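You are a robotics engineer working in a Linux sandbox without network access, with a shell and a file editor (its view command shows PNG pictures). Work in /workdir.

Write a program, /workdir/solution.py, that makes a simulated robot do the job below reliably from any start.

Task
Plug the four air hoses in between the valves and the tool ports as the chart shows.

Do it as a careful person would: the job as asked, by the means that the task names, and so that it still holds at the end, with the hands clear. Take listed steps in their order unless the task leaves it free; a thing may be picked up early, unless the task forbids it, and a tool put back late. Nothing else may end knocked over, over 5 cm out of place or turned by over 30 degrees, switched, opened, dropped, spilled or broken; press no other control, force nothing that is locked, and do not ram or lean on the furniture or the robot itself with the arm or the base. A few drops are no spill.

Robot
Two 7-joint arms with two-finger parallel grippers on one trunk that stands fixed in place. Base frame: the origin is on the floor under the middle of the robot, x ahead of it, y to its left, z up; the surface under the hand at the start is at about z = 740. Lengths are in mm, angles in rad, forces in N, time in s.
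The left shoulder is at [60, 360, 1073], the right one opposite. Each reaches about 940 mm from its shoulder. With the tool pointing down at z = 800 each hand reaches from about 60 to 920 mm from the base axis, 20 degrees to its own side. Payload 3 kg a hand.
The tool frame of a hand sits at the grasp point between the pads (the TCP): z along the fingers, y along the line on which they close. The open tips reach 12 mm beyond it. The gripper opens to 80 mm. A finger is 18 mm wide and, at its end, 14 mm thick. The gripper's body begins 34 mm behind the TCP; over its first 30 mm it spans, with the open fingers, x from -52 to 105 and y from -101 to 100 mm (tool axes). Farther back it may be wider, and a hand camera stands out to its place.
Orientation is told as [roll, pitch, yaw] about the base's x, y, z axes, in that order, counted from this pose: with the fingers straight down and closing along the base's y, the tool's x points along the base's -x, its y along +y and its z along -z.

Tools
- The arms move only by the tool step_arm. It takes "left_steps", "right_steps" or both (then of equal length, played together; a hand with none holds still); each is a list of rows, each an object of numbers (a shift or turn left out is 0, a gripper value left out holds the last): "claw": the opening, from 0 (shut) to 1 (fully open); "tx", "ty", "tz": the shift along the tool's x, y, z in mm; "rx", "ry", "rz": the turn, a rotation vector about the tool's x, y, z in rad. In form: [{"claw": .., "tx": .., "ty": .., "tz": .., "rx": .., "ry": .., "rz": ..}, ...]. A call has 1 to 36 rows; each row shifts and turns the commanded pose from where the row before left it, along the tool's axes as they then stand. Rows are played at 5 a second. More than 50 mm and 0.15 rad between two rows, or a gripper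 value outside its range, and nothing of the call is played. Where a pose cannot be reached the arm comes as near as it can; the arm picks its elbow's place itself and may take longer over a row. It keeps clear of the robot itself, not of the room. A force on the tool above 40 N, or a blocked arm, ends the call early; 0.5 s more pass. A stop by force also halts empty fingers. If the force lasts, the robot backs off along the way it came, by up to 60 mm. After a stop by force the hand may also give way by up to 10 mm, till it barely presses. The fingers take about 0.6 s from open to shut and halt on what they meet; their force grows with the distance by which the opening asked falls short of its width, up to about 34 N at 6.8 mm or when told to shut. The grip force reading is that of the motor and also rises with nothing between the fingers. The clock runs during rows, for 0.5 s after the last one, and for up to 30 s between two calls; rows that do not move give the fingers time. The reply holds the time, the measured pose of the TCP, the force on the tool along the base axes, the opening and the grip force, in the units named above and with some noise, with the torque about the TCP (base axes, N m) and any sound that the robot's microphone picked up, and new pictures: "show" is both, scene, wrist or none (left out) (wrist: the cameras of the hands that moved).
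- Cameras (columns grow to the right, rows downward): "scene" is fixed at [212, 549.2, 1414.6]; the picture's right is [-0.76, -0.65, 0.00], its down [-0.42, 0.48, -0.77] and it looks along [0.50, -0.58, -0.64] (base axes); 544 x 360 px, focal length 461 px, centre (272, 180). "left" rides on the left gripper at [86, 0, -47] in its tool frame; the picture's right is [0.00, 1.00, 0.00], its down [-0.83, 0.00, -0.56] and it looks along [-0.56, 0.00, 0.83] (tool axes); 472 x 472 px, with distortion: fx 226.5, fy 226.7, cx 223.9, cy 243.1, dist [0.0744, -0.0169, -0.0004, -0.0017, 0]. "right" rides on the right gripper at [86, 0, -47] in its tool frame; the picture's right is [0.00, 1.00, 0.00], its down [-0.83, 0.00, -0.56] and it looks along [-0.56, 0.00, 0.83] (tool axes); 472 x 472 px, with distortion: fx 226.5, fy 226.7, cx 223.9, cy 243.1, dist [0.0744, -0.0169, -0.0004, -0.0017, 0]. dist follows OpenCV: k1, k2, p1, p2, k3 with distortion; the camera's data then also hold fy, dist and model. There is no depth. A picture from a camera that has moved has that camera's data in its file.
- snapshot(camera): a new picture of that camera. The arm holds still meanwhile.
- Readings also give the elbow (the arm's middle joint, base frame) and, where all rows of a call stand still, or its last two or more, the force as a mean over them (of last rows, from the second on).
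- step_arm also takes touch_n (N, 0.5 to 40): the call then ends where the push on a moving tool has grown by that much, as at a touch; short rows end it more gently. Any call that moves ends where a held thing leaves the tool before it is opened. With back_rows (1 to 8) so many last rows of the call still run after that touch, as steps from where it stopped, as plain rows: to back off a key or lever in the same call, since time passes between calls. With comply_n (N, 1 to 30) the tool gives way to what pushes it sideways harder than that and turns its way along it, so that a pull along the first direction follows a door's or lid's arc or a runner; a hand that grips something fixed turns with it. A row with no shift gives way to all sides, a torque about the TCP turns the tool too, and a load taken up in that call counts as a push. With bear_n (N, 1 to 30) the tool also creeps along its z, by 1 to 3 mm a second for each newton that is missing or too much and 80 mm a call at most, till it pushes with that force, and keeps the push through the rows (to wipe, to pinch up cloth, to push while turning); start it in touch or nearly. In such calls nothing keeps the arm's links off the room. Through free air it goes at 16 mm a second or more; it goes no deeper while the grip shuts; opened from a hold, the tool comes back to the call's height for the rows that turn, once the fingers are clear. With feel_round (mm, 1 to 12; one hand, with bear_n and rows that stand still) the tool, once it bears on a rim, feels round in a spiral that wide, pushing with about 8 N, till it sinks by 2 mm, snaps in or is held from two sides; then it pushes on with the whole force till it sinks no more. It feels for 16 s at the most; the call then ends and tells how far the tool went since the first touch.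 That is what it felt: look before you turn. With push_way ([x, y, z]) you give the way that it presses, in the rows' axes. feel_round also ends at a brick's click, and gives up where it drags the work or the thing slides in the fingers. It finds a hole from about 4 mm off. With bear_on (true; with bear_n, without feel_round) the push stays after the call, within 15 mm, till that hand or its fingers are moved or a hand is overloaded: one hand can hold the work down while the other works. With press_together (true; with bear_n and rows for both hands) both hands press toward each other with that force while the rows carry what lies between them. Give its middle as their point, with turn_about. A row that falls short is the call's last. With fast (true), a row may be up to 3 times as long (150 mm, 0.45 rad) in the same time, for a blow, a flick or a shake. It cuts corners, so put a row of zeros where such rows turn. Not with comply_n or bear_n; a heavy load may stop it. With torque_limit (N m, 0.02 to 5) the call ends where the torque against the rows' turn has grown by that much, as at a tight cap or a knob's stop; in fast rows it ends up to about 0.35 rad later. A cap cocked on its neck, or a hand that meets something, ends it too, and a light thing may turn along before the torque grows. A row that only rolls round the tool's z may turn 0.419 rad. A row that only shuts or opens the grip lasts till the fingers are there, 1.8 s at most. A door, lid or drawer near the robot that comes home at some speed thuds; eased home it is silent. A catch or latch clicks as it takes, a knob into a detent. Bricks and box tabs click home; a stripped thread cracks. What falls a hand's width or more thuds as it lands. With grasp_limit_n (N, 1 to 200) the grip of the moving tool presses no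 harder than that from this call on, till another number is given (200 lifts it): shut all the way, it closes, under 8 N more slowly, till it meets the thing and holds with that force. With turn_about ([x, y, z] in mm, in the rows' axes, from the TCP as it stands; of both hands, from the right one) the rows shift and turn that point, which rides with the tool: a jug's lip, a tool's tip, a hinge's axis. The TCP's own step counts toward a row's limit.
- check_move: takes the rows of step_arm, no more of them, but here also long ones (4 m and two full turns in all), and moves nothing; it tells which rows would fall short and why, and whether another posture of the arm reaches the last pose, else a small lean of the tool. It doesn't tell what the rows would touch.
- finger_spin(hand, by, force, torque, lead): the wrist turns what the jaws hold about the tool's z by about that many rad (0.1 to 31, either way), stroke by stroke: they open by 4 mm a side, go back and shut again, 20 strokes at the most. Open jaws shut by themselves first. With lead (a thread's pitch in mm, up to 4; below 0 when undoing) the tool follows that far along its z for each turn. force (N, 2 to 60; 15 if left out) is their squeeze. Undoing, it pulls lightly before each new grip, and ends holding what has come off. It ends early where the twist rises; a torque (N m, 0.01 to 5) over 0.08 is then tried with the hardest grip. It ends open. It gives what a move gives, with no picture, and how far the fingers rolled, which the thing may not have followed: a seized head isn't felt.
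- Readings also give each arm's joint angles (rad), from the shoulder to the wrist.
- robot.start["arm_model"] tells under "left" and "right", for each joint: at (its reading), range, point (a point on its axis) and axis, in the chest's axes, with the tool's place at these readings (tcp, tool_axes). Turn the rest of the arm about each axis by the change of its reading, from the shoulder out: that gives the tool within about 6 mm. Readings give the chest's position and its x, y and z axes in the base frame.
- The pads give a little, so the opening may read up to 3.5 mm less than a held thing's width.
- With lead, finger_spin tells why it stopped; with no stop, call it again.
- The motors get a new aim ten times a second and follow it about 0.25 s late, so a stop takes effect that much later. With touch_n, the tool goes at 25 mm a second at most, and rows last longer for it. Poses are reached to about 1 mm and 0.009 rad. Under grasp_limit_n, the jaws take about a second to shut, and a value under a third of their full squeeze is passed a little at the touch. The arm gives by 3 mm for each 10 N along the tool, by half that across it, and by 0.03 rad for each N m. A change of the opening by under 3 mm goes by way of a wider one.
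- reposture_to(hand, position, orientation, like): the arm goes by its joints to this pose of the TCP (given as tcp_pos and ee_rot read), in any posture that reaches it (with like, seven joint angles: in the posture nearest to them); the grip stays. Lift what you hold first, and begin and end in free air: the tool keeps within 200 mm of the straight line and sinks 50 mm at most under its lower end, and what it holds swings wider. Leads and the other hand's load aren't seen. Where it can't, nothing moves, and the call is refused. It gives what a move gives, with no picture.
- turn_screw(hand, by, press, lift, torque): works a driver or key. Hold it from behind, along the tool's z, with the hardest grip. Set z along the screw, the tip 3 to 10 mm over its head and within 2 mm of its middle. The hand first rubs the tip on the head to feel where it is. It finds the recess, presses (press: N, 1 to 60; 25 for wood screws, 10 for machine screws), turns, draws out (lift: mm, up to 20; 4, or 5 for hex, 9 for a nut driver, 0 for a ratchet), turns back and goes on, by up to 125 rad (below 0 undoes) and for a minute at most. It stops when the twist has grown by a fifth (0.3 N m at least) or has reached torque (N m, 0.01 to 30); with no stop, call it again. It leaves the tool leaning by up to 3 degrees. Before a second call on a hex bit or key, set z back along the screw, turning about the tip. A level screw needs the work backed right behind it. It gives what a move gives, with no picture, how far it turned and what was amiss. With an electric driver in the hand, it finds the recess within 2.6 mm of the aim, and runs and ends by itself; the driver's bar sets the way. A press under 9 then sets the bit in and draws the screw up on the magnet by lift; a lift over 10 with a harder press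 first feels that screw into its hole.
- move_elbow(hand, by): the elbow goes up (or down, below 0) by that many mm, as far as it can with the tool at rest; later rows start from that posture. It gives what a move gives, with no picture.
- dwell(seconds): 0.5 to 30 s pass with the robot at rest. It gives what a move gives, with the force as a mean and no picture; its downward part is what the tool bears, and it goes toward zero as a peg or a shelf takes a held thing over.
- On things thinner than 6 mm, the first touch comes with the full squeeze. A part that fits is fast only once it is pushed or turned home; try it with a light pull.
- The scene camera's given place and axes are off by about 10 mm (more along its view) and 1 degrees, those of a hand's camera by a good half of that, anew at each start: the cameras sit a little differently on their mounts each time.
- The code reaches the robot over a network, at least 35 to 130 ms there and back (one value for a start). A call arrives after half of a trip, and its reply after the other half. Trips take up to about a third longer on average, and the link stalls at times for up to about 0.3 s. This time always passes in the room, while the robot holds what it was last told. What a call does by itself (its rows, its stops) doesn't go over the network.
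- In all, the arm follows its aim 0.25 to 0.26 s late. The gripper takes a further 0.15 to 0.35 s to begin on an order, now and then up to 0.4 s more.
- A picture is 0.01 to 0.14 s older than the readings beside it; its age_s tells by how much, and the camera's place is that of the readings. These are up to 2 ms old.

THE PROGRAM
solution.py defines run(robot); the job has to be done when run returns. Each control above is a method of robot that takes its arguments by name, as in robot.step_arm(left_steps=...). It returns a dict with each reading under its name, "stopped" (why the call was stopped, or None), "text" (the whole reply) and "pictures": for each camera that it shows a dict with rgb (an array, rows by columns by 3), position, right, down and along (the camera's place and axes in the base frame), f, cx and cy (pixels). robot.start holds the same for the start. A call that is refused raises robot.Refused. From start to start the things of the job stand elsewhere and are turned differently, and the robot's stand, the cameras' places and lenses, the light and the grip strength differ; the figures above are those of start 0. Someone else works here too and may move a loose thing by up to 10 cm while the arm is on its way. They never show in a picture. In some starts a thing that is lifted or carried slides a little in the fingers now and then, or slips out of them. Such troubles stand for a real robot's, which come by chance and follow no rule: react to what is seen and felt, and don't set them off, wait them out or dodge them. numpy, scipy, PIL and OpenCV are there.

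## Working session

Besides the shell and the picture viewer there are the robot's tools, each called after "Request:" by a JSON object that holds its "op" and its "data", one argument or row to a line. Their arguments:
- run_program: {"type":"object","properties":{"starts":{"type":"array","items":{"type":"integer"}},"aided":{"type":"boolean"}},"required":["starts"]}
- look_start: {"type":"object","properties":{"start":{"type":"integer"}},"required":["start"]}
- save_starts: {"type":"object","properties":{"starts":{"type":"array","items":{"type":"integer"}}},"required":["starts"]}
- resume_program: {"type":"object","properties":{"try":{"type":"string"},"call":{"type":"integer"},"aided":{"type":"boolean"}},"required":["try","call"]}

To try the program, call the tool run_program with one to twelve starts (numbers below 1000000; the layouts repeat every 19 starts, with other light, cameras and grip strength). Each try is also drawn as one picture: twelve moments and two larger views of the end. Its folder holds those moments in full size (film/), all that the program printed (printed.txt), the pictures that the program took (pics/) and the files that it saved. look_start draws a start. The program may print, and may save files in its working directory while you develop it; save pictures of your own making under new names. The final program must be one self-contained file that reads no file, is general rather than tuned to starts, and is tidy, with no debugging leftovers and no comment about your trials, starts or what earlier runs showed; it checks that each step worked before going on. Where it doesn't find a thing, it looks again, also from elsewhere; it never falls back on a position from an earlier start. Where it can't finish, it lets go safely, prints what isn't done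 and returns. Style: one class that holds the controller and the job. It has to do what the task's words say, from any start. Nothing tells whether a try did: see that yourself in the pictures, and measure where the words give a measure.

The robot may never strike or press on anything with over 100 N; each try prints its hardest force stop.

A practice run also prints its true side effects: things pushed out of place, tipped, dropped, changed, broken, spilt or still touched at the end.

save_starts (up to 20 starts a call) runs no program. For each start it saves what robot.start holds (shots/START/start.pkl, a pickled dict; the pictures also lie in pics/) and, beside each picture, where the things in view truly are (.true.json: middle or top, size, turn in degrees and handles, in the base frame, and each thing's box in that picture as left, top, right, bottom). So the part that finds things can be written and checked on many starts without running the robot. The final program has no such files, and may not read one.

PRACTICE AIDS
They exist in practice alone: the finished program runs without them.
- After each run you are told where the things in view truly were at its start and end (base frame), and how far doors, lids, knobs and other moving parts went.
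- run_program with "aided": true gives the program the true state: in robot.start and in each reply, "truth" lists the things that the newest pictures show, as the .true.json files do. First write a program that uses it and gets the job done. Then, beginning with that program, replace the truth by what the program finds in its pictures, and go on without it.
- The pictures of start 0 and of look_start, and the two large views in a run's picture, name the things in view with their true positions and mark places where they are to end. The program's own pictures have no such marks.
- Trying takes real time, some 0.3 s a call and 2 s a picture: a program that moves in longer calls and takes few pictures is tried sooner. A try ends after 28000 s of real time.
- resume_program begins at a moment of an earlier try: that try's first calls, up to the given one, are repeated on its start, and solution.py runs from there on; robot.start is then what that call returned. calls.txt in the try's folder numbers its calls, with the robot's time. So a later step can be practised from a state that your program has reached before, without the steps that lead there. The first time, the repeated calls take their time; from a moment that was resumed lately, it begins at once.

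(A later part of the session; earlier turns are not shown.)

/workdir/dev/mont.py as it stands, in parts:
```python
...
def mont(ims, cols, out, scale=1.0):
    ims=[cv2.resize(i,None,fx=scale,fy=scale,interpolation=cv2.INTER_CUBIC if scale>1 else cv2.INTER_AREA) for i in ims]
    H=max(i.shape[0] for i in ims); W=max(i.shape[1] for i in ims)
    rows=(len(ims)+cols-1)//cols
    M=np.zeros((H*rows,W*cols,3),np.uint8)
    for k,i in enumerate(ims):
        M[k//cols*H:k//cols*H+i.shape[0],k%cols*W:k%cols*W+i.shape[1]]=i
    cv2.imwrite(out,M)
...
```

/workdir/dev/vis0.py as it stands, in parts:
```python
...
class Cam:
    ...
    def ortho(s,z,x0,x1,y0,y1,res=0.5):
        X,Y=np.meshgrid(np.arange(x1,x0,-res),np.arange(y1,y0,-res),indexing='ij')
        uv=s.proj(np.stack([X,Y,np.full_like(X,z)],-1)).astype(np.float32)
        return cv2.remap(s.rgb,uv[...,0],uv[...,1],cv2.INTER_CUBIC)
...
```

```bash
cd /workdir; cat dev/ik.py dev/mont.py; ls runs/012_start0 runs/012_start0/pics; cat solution.py | tail -60
```

```text
import sys; sys.path.insert(0,'/workdir/dev')
from base import *
S=pickle.load(open('/workdir/shots/0/start.pkl','rb'))
class Arm:
    def __init__(s,h):
        m=S['arm_model'][h]; s.at=np.array(m['at']); s.rng=np.array(m['range']); s.pt=np.array(m['point'])+[0,0,1073]; s.ax=np.array(m['axis']); s.ax/=np.linalg.norm(s.ax,axis=1)[:,None]
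        s.tcp=np.array(m['tcp'])+[0,0,1073]; s.R=np.array(m['tool_axes']).T
    def fk(s,q):
        R=np.eye(3); t=np.zeros(3); P=[];A=[]
        Rs=Rot.from_rotvec(s.ax*(q-s.at)[:,None]).as_matrix()
        for i in range(7):
            P.append(R@s.pt[i]+t); A.append(R@s.ax[i]); t=t+R@(s.pt[i]-Rs[i]@s.pt[i]); R=R@Rs[i]
        return R@s.tcp+t,R@s.R,np.array(P),np.array(A)
    def ik(s,p,R,q=None,n=150):
        q=s.at.copy() if q is None else q.copy(); lo,hi=s.rng.T.copy(); lo[3]=0.5
        for i in range(n):
            t,Q,P,A=s.fk(q); e=np.r_[(p-t)/300,Rot.from_matrix(R@Q.T).as_rotvec()]
            if np.linalg.norm(e)<1e-3: break
            J=np.vstack([np.cross(A,t-P).T/300,A.T]); w=np.ones(7)
            for _ in range(2):
                dq=w*((J*w).T@np.linalg.solve((J*w)@(J*w).T+1e-3*np.eye(6),e))
                w[((q<=lo+1e-6)&(dq<0))|((q>=hi-1e-6)&(dq>0))]=0
            q=np.clip(q+dq*min(1,0.2/abs(dq).max()),lo,hi)
        return q,np.linalg.norm(e)<3e-3
ARM={h:Arm(h) for h in ('left','right')}
if __name__=='__main__':
    socks=dict(V1=(652,40),V2=(652,-20),V3=(652,-80),V4=(652,-140),P1=(765,65),P2=(765,-11),P3=(765,-88),P4=(765,-164))
    for h,azs in (('left',range(70,221,15)),('right',range(290,139,-15))):
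        print(h,' '.join(f'{a:10d}' for a in azs))
        for n,(x,y) in socks.items():
            out=[]
            for a in azs:
                q,ok=ARM[h].ik(np.array([x,y,813.]),frame([0,0,-1],az(a),48))
                out.append(f'{q[3]:4.1f},{q[5]:5.2f}' if ok else '    --    ')
            print(n,'  ',' '.join(out))
import sys, cv2, numpy as np
def mont(ims, cols, out, scale=1.0):
    ims=[cv2.resize(i,None,fx=scale,fy=scale,interpolation=cv2.INTER_CUBIC if scale>1 else cv2.INTER_AREA) for i in ims]
    H=max(i.shape[0] for i in ims); W=max(i.shape[1] for i in ims)
    rows=(len(ims)+cols-1)//cols
    M=np.zeros((H*rows,W*cols,3),np.uint8)
    for k,i in enumerate(ims):
        M[k//cols*H:k//cols*H+i.shape[0],k%cols*W:k%cols*W+i.shape[1]]=i
    cv2.imwrite(out,M)
if __name__=='__main__':
    out,cols,scale=sys.argv[1],int(sys.argv[2]),float(sys.argv[3])
    ims=[]
    for f in sys.argv[4:]:
        im=cv2.imread(f); cv2.putText(im,f.split('/')[-1][:-4],(4,14),0,0.45,(0,255,0),1); ims.append(im)
    mont(ims,cols,out,scale)
runs/012_start0:
calls.txt
film
film.png
log.pkl
pics
printed.txt
solution.py

runs/012_start0/pics:
000_left.json
000_left.png
000_right.json
000_right.png
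000_scene.json
000_scene.png
002_left.json
002_left.png
003_left.json
003_left.png
005_left.json
005_left.png
006_left.json
006_left.png
008_left.json
008_left.png
009_left.json
009_left.png
010_left.json
010_left.png
013_right.json
013_right.png
015_right.json
015_right.png
016_right.json
016_right.png
018_right.json
018_right.png
019_right.json
019_right.png
021_right.json
021_right.png
            d = (p1-p)/n
            for i in range(n):
                t = R.T @ d
                row = dict(tx=t[0], ty=t[1], tz=t[2], rx=rv[0]/n, ry=rv[1]/n, rz=rv[2]/n)
                row = {k: float(x) for k, x in row.items()}
                if claw is not None: row['claw'] = claw
                rows.append(row); R = R @ Rot.from_rotvec(rv/n).as_matrix()
            p = p1
        return rows
    def go(s, h, p, R=None, v=40, w=0.12, claw=None, say=True, **kw):
        if R is None: R = s.pose(h)[1]
        rows = s.rows(h, [(p, R)], v, w, claw)
        for i in range(0, len(rows), 36):
            rep = s.upd(s.r.step_arm(**{h+'_steps': rows[i:i+36]}, **kw))
            if rep['stopped']: break
        q, Q = s.pose(h)
        if say: print(h, 'go', np.array(p), 'err', q-np.array(p), np.degrees(Rot.from_matrix(Q@R.T).as_rotvec()), 'F', rep[h+'_contact_force'], 'w', rep[h+'_width'], rep['stopped'], 'J', np.array(rep[h+'_joint angles']))
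        return rep
    def grip(s, h, c, n=4, **kw):
        rep = s.upd(s.r.step_arm(**{h+'_steps': [dict(claw=c)]*n}, **kw))
        print(h, 'grip', rep[h+'_width'], rep[h+'_finger_force'], rep[h+'_contact_force'], rep['stopped'])
        return rep
    def snap(s, cam, name=None):
        rep = s.upd(s.r.snapshot(camera=cam))
        pic = rep['pictures'][cam]
        s.log.append(dict(name=name, cam=cam, pic=pic, st={k:v for k,v in s.st.items() if k not in ('pictures',)}))
        pickle.dump(s.log, open('log.pkl','wb'))
        return pic
def show_truth(b, col, key='truth'):
    for t in b.st.get('truth', []):
        if t['name'].startswith(col): print('   ', {k:v for k,v in t.items() if k not in ('box','size')})
def frame(d, lean, phi):
    """tool axes for a plug pointing along d, hand leaning toward `lean`; phi>0: tip toward the camera"""
    d=np.array(d,float); d/=np.linalg.norm(d); e=np.array(lean,float); e-=d*(e@d); e/=np.linalg.norm(e)
    a=np.radians(abs(phi)); z=d*np.cos(a)-e*np.sin(a); x=(d*np.sin(a)+e*np.cos(a))*np.sign(phi)
    return np.array([x,np.cross(z,x),z]).T
def az(a): return np.array([np.cos(np.radians(a)),np.sin(np.radians(a)),0])
def plugs(b,col): return [t for t in b.st.get('truth',[]) if t['name']==col+' hose plug']
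CAM = np.array([86,0,-47.]); LOOK = np.array([-0.5624,0,0.8269])
def view(target, dist, R):
    return np.array(target) - R@LOOK*dist - R@CAM, R
def run(robot):
    b = B(robot)
    def look(h,T,dist,yaw,pitch,name):
        p,R=view(T,dist,ori(yaw,pitch))
        rows=b.rows(h,[(p,R)],45,.14)+[{},{}]
        r=b.upd(robot.step_arm(**{h+'_steps':rows},show='wrist'))
        e=np.linalg.norm(b.pose(h)[0]-p)
        if e>5: print(name,h,'short',e)
        b.log.append(dict(name=name,cam=h,pic=r['pictures'][h],st={k:v for k,v in b.st.items() if k!='pictures'}))
    T=[710,-45,770]
    b.go('right',[480,-430,1050],ori(0,0),say=False)
    for h,sg in (('left',1),('right',-1)):
        for yaw,pitch,dist in ((0,5,300),(sg*35,0,280),(-sg*70,0,270),(0,-25,270)):
            look(h,T,dist,yaw,pitch,'cal')
        if h=='left': look(h,[1020,30,870],430,0,-35,'chart')
        look(h,[730,-45+sg*330,745],340,0,15,'side')
        look(h,[730,-45+sg*330,745],330,-sg*40,10,'side')
        b.go(h,[480,sg*430,1050],ori(0,0),say=False)
    pickle.dump(b.log,open('log.pkl','wb'))
```

```bash
cd /workdir; cat > tmp/v1.py <<'E'
import sys,pickle; sys.path.insert(0,'dev')
from mont import *
for k in (0,3):
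    L=pickle.load(open(f'runs/012_start{k}/log.pkl','rb'))
    mont([l['pic']['rgb'][...,::-1] for l in L],4,f'tmp/m{k}.png',0.9)
print([ (l['name'],l['cam']) for l in L]); print(L[0]['pic'].keys()); print(L[0]['st'].keys())
for t in L[0]['st']['truth']: print(t)
E
python tmp/v1.py
```

```text
[('cal', 'left'), ('cal', 'left'), ('cal', 'left'), ('cal', 'left'), ('chart', 'left'), ('side', 'left'), ('side', 'left'), ('cal', 'right'), ('cal', 'right'), ('cal', 'right'), ('cal', 'right'), ('side', 'right'), ('side', 'right')]
dict_keys(['position', 'right', 'down', 'along', 'f', 'cx', 'cy', 'fy', 'dist', 'model', 'age_s', 'rgb'])
dict_keys(['stopped', 'text', 'clock', 'left_tcp_pos', 'left_ee_rot', 'left_contact_force', 'left_moment', 'left_width', 'left_finger_force', 'left_joint angles', 'left_elbow', 'right_tcp_pos', 'right_ee_rot', 'right_contact_force', 'right_moment', 'right_width', 'right_finger_force', 'right_joint angles', 'right_elbow', 'chest position', 'chest axes', 'truth', 'arm_model', "right joints allow a turn about the tool's z of", 'left_mean force', 'right_mean force', "left joints allow a turn about the tool's z of"])
{'name': 'blue air hose', 'centre': [738.0, -401.0, 749.0], 'corners': [[650.0, -437.0, 748.0], [818.0, -396.0, 752.0], [807.0, -360.0, 745.0], [645.0, -420.0, 749.0]], 'top_z': 755.0}
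{'name': 'blue hose plug', 'centre': [621.0, -421.0, 749.0], 'size': [18.0, 16.0, 48.0], 'yaw': 92.0, 'tilt': 89, 'foot_top_z': [739.0, 759.0]}
{'name': 'blue hose plug', 'centre': [630.0, -450.0, 750.0], 'size': [18.0, 16.0, 48.0], 'yaw': 123.0, 'tilt': 96, 'foot_top_z': [738.0, 762.0]}
{'name': 'red air hose', 'centre': [847.0, 216.0, 744.0], 'corners': [[901.0, 155.0, 743.0], [923.0, 187.0, 743.0], [783.0, 294.0, 748.0], [751.0, 248.0, 748.0]], 'top_z': 748.0}
{'name': 'red hose plug', 'centre': [764.0, 308.0, 748.0], 'size': [18.0, 16.0, 48.0], 'yaw': -125.0, 'tilt': 90, 'foot_top_z': [740.0, 756.0]}
{'name': 'red hose plug', 'centre': [732.0, 262.0, 748.0], 'size': [18.0, 16.0, 48.0], 'yaw': -125.0, 'tilt': 90, 'foot_top_z': [740.0, 756.0]}
{'name': 'yellow air hose', 'centre': [739.0, 247.0, 751.0], 'corners': [[644.0, 209.0, 748.0], [805.0, 222.0, 751.0], [802.0, 287.0, 759.0], [645.0, 265.0, 748.0]], 'top_z': 759.0}
{'name': 'yellow hose plug', 'centre': [621.0, 266.0, 748.0], 'size': [18.0, 16.0, 48.0], 'yaw': -91.0, 'tilt': 90, 'foot_top_z': [740.0, 757.0]}
{'name': 'yellow hose plug', 'centre': [620.0, 209.0, 748.0], 'size': [18.0, 16.0, 48.0], 'yaw': -91.0, 'tilt': 91, 'foot_top_z': [739.0, 757.0]}
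{'name': 'black air hose', 'centre': [773.0, -340.0, 746.0], 'corners': [[821.0, -405.0, 747.0], [846.0, -375.0, 744.0], [714.0, -259.0, 748.0], [682.0, -297.0, 749.0]], 'top_z': 750.0}
{'name': 'black hose plug', 'centre': [695.0, -244.0, 748.0], 'size': [18.0, 16.0, 48.0], 'yaw': -128.0, 'tilt': 90, 'foot_top_z': [740.0, 757.0]}
{'name': 'black hose plug', 'centre': [664.0, -282.0, 749.0], 'size': [18.0, 16.0, 48.0], 'yaw': -131.0, 'tilt': 88, 'foot_top_z': [739.0, 758.0]}
{'name': 'hose chart', 'centre': [1044.0, 60.0, 873.0], 'size': [420.0, 193.0, 265.0], 'yaw': -98.0, 'tilt': 0, 'foot_top_z': [740.0, 1005.0]}
```

View /workdir/tmp/m0.png

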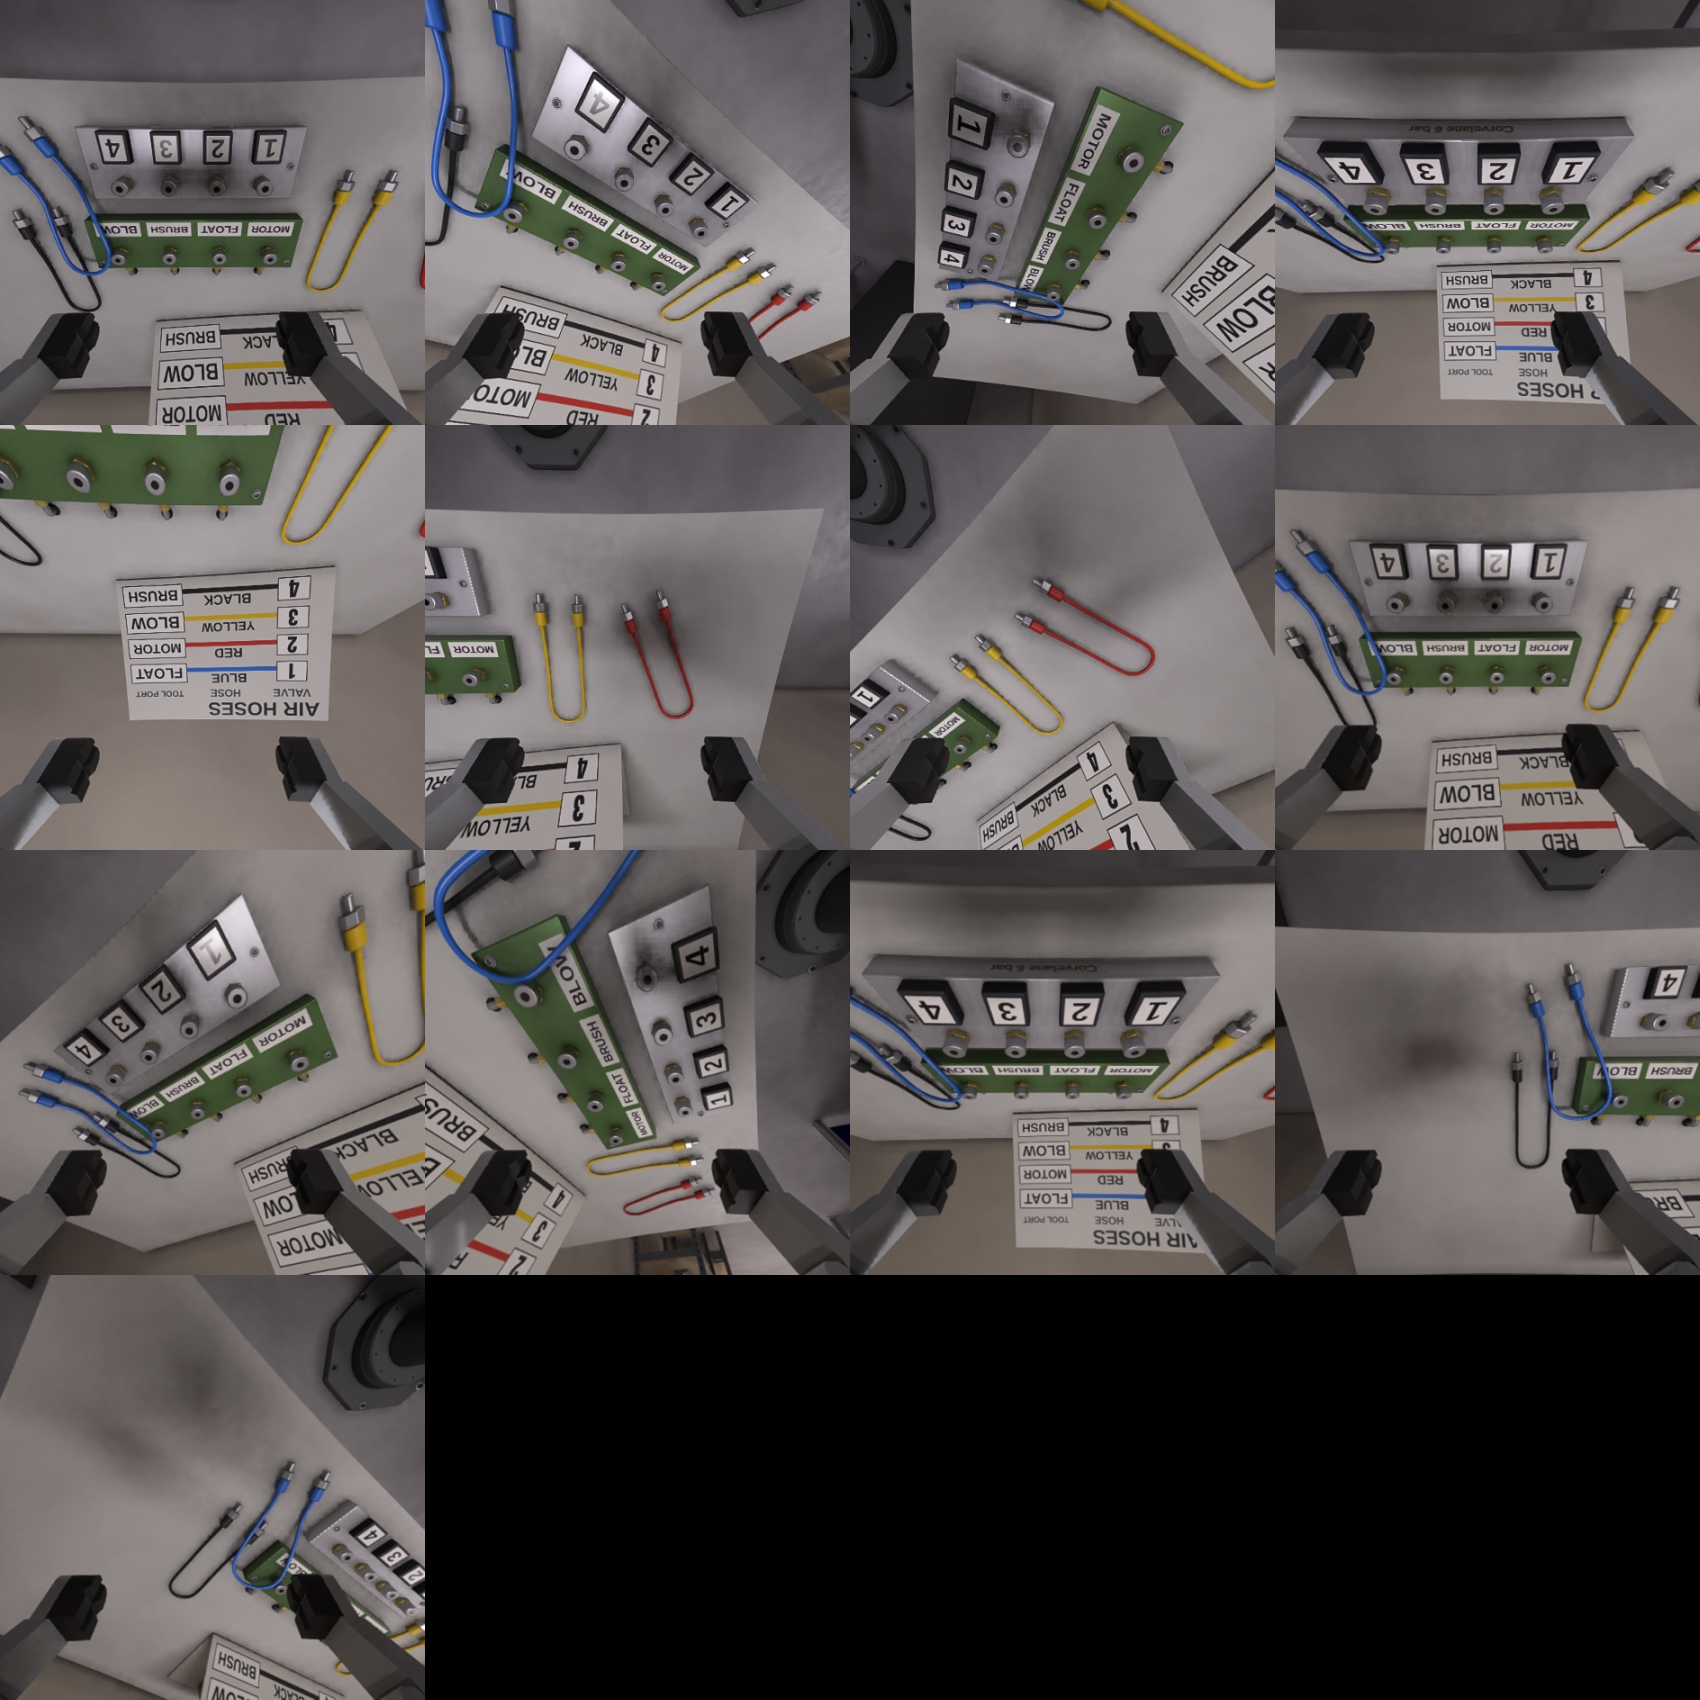

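```bash
cd /workdir; cat > tmp/v2.py <<'E'
import sys,pickle; sys.path.insert(0,'dev')
from mont import *
ims=[]
for r in ('006','007','008','009','010'):
    try: L=pickle.load(open(f'runs/{r}_start0/log.pkl','rb'))
    except Exception as e: print(r,e); continue
    print(r,[(i,l['name'],l['cam']) for i,l in enumerate(L)])
    if r in ('006','007'): ims+=[l['pic']['rgb'][...,::-1] for l in L if l['cam']!='scene']
mont(ims[:12],4,'tmp/m.png',0.9)
E
python tmp/v2.py
```

```text
006 [(0, None, 'left'), (1, None, 'left'), (2, None, 'left'), (3, None, 'left'), (4, None, 'right'), (5, None, 'left'), (6, None, 'right')]
007 [(0, None, 'left'), (1, None, 'left'), (2, None, 'right'), (3, None, 'left'), (4, None, 'right')]
008 [(0, None, 'right'), (1, None, 'right'), (2, None, 'right'), (3, None, 'right')]
009 [(0, None, 'left'), (1, None, 'left'), (2, None, 'left'), (3, None, 'left'), (4, None, 'left'), (5, None, 'left'), (6, None, 'left'), (7, None, 'left'), (8, None, 'left'), (9, None, 'left'), (10, None, 'left')]
010 [(0, None, 'left'), (1, None, 'left'), (2, None, 'left'), (3, None, 'left'), (4, None, 'left'), (5, None, 'left'), (6, None, 'left')]
```

View /workdir/tmp/m.png

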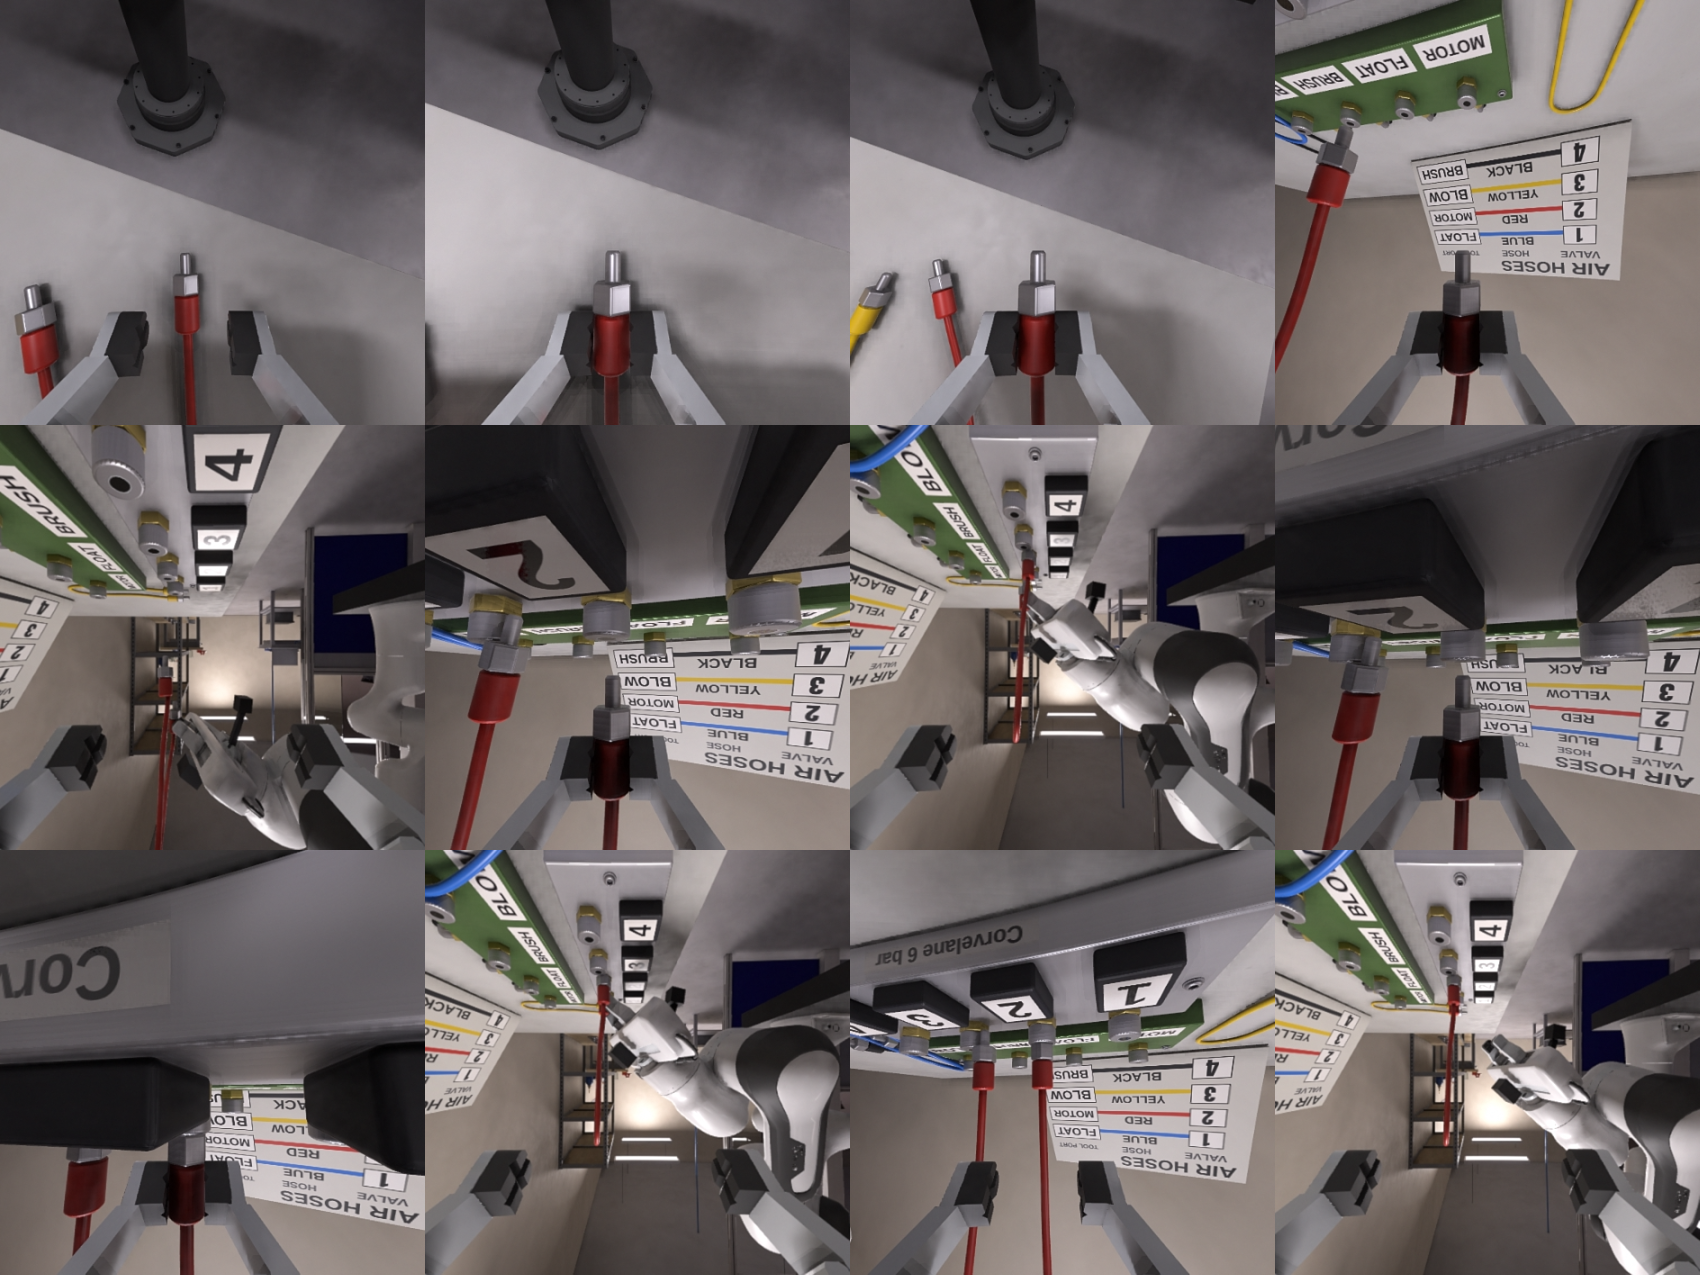

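```bash
cd /workdir; cat > tmp/v3.py <<'E'
import sys,pickle; sys.path.insert(0,'dev')
from vis0 import *
from mont import mont
x=pickle.load(open('tmp/cal0.pkl','rb')); x=np.array(x if not isinstance(x,dict) else x['x'])
L=pickle.load(open('runs/012_start0/log.pkl','rb'))
c=Cam(L[0]['pic'],x[:6])
a=c.ortho(777.8,560,830,-240,140,0.4); b=c.ortho(763.5,560,830,-240,140,0.4)
ims=[a[...,::-1],b[...,::-1]]
mont(ims,1,'tmp/m.png',1)
ims=[]
for k in (0,2,3,4,9,11,12,13,17,18):
    L=pickle.load(open(f'runs/012_start{k}/log.pkl','rb'))
    ims.append(L[4]['pic']['rgb'][100:380,60:440,::-1])
mont(ims,4,'tmp/m2.png',1.1)
E
python tmp/v3.py
```

```text
(no output)
```

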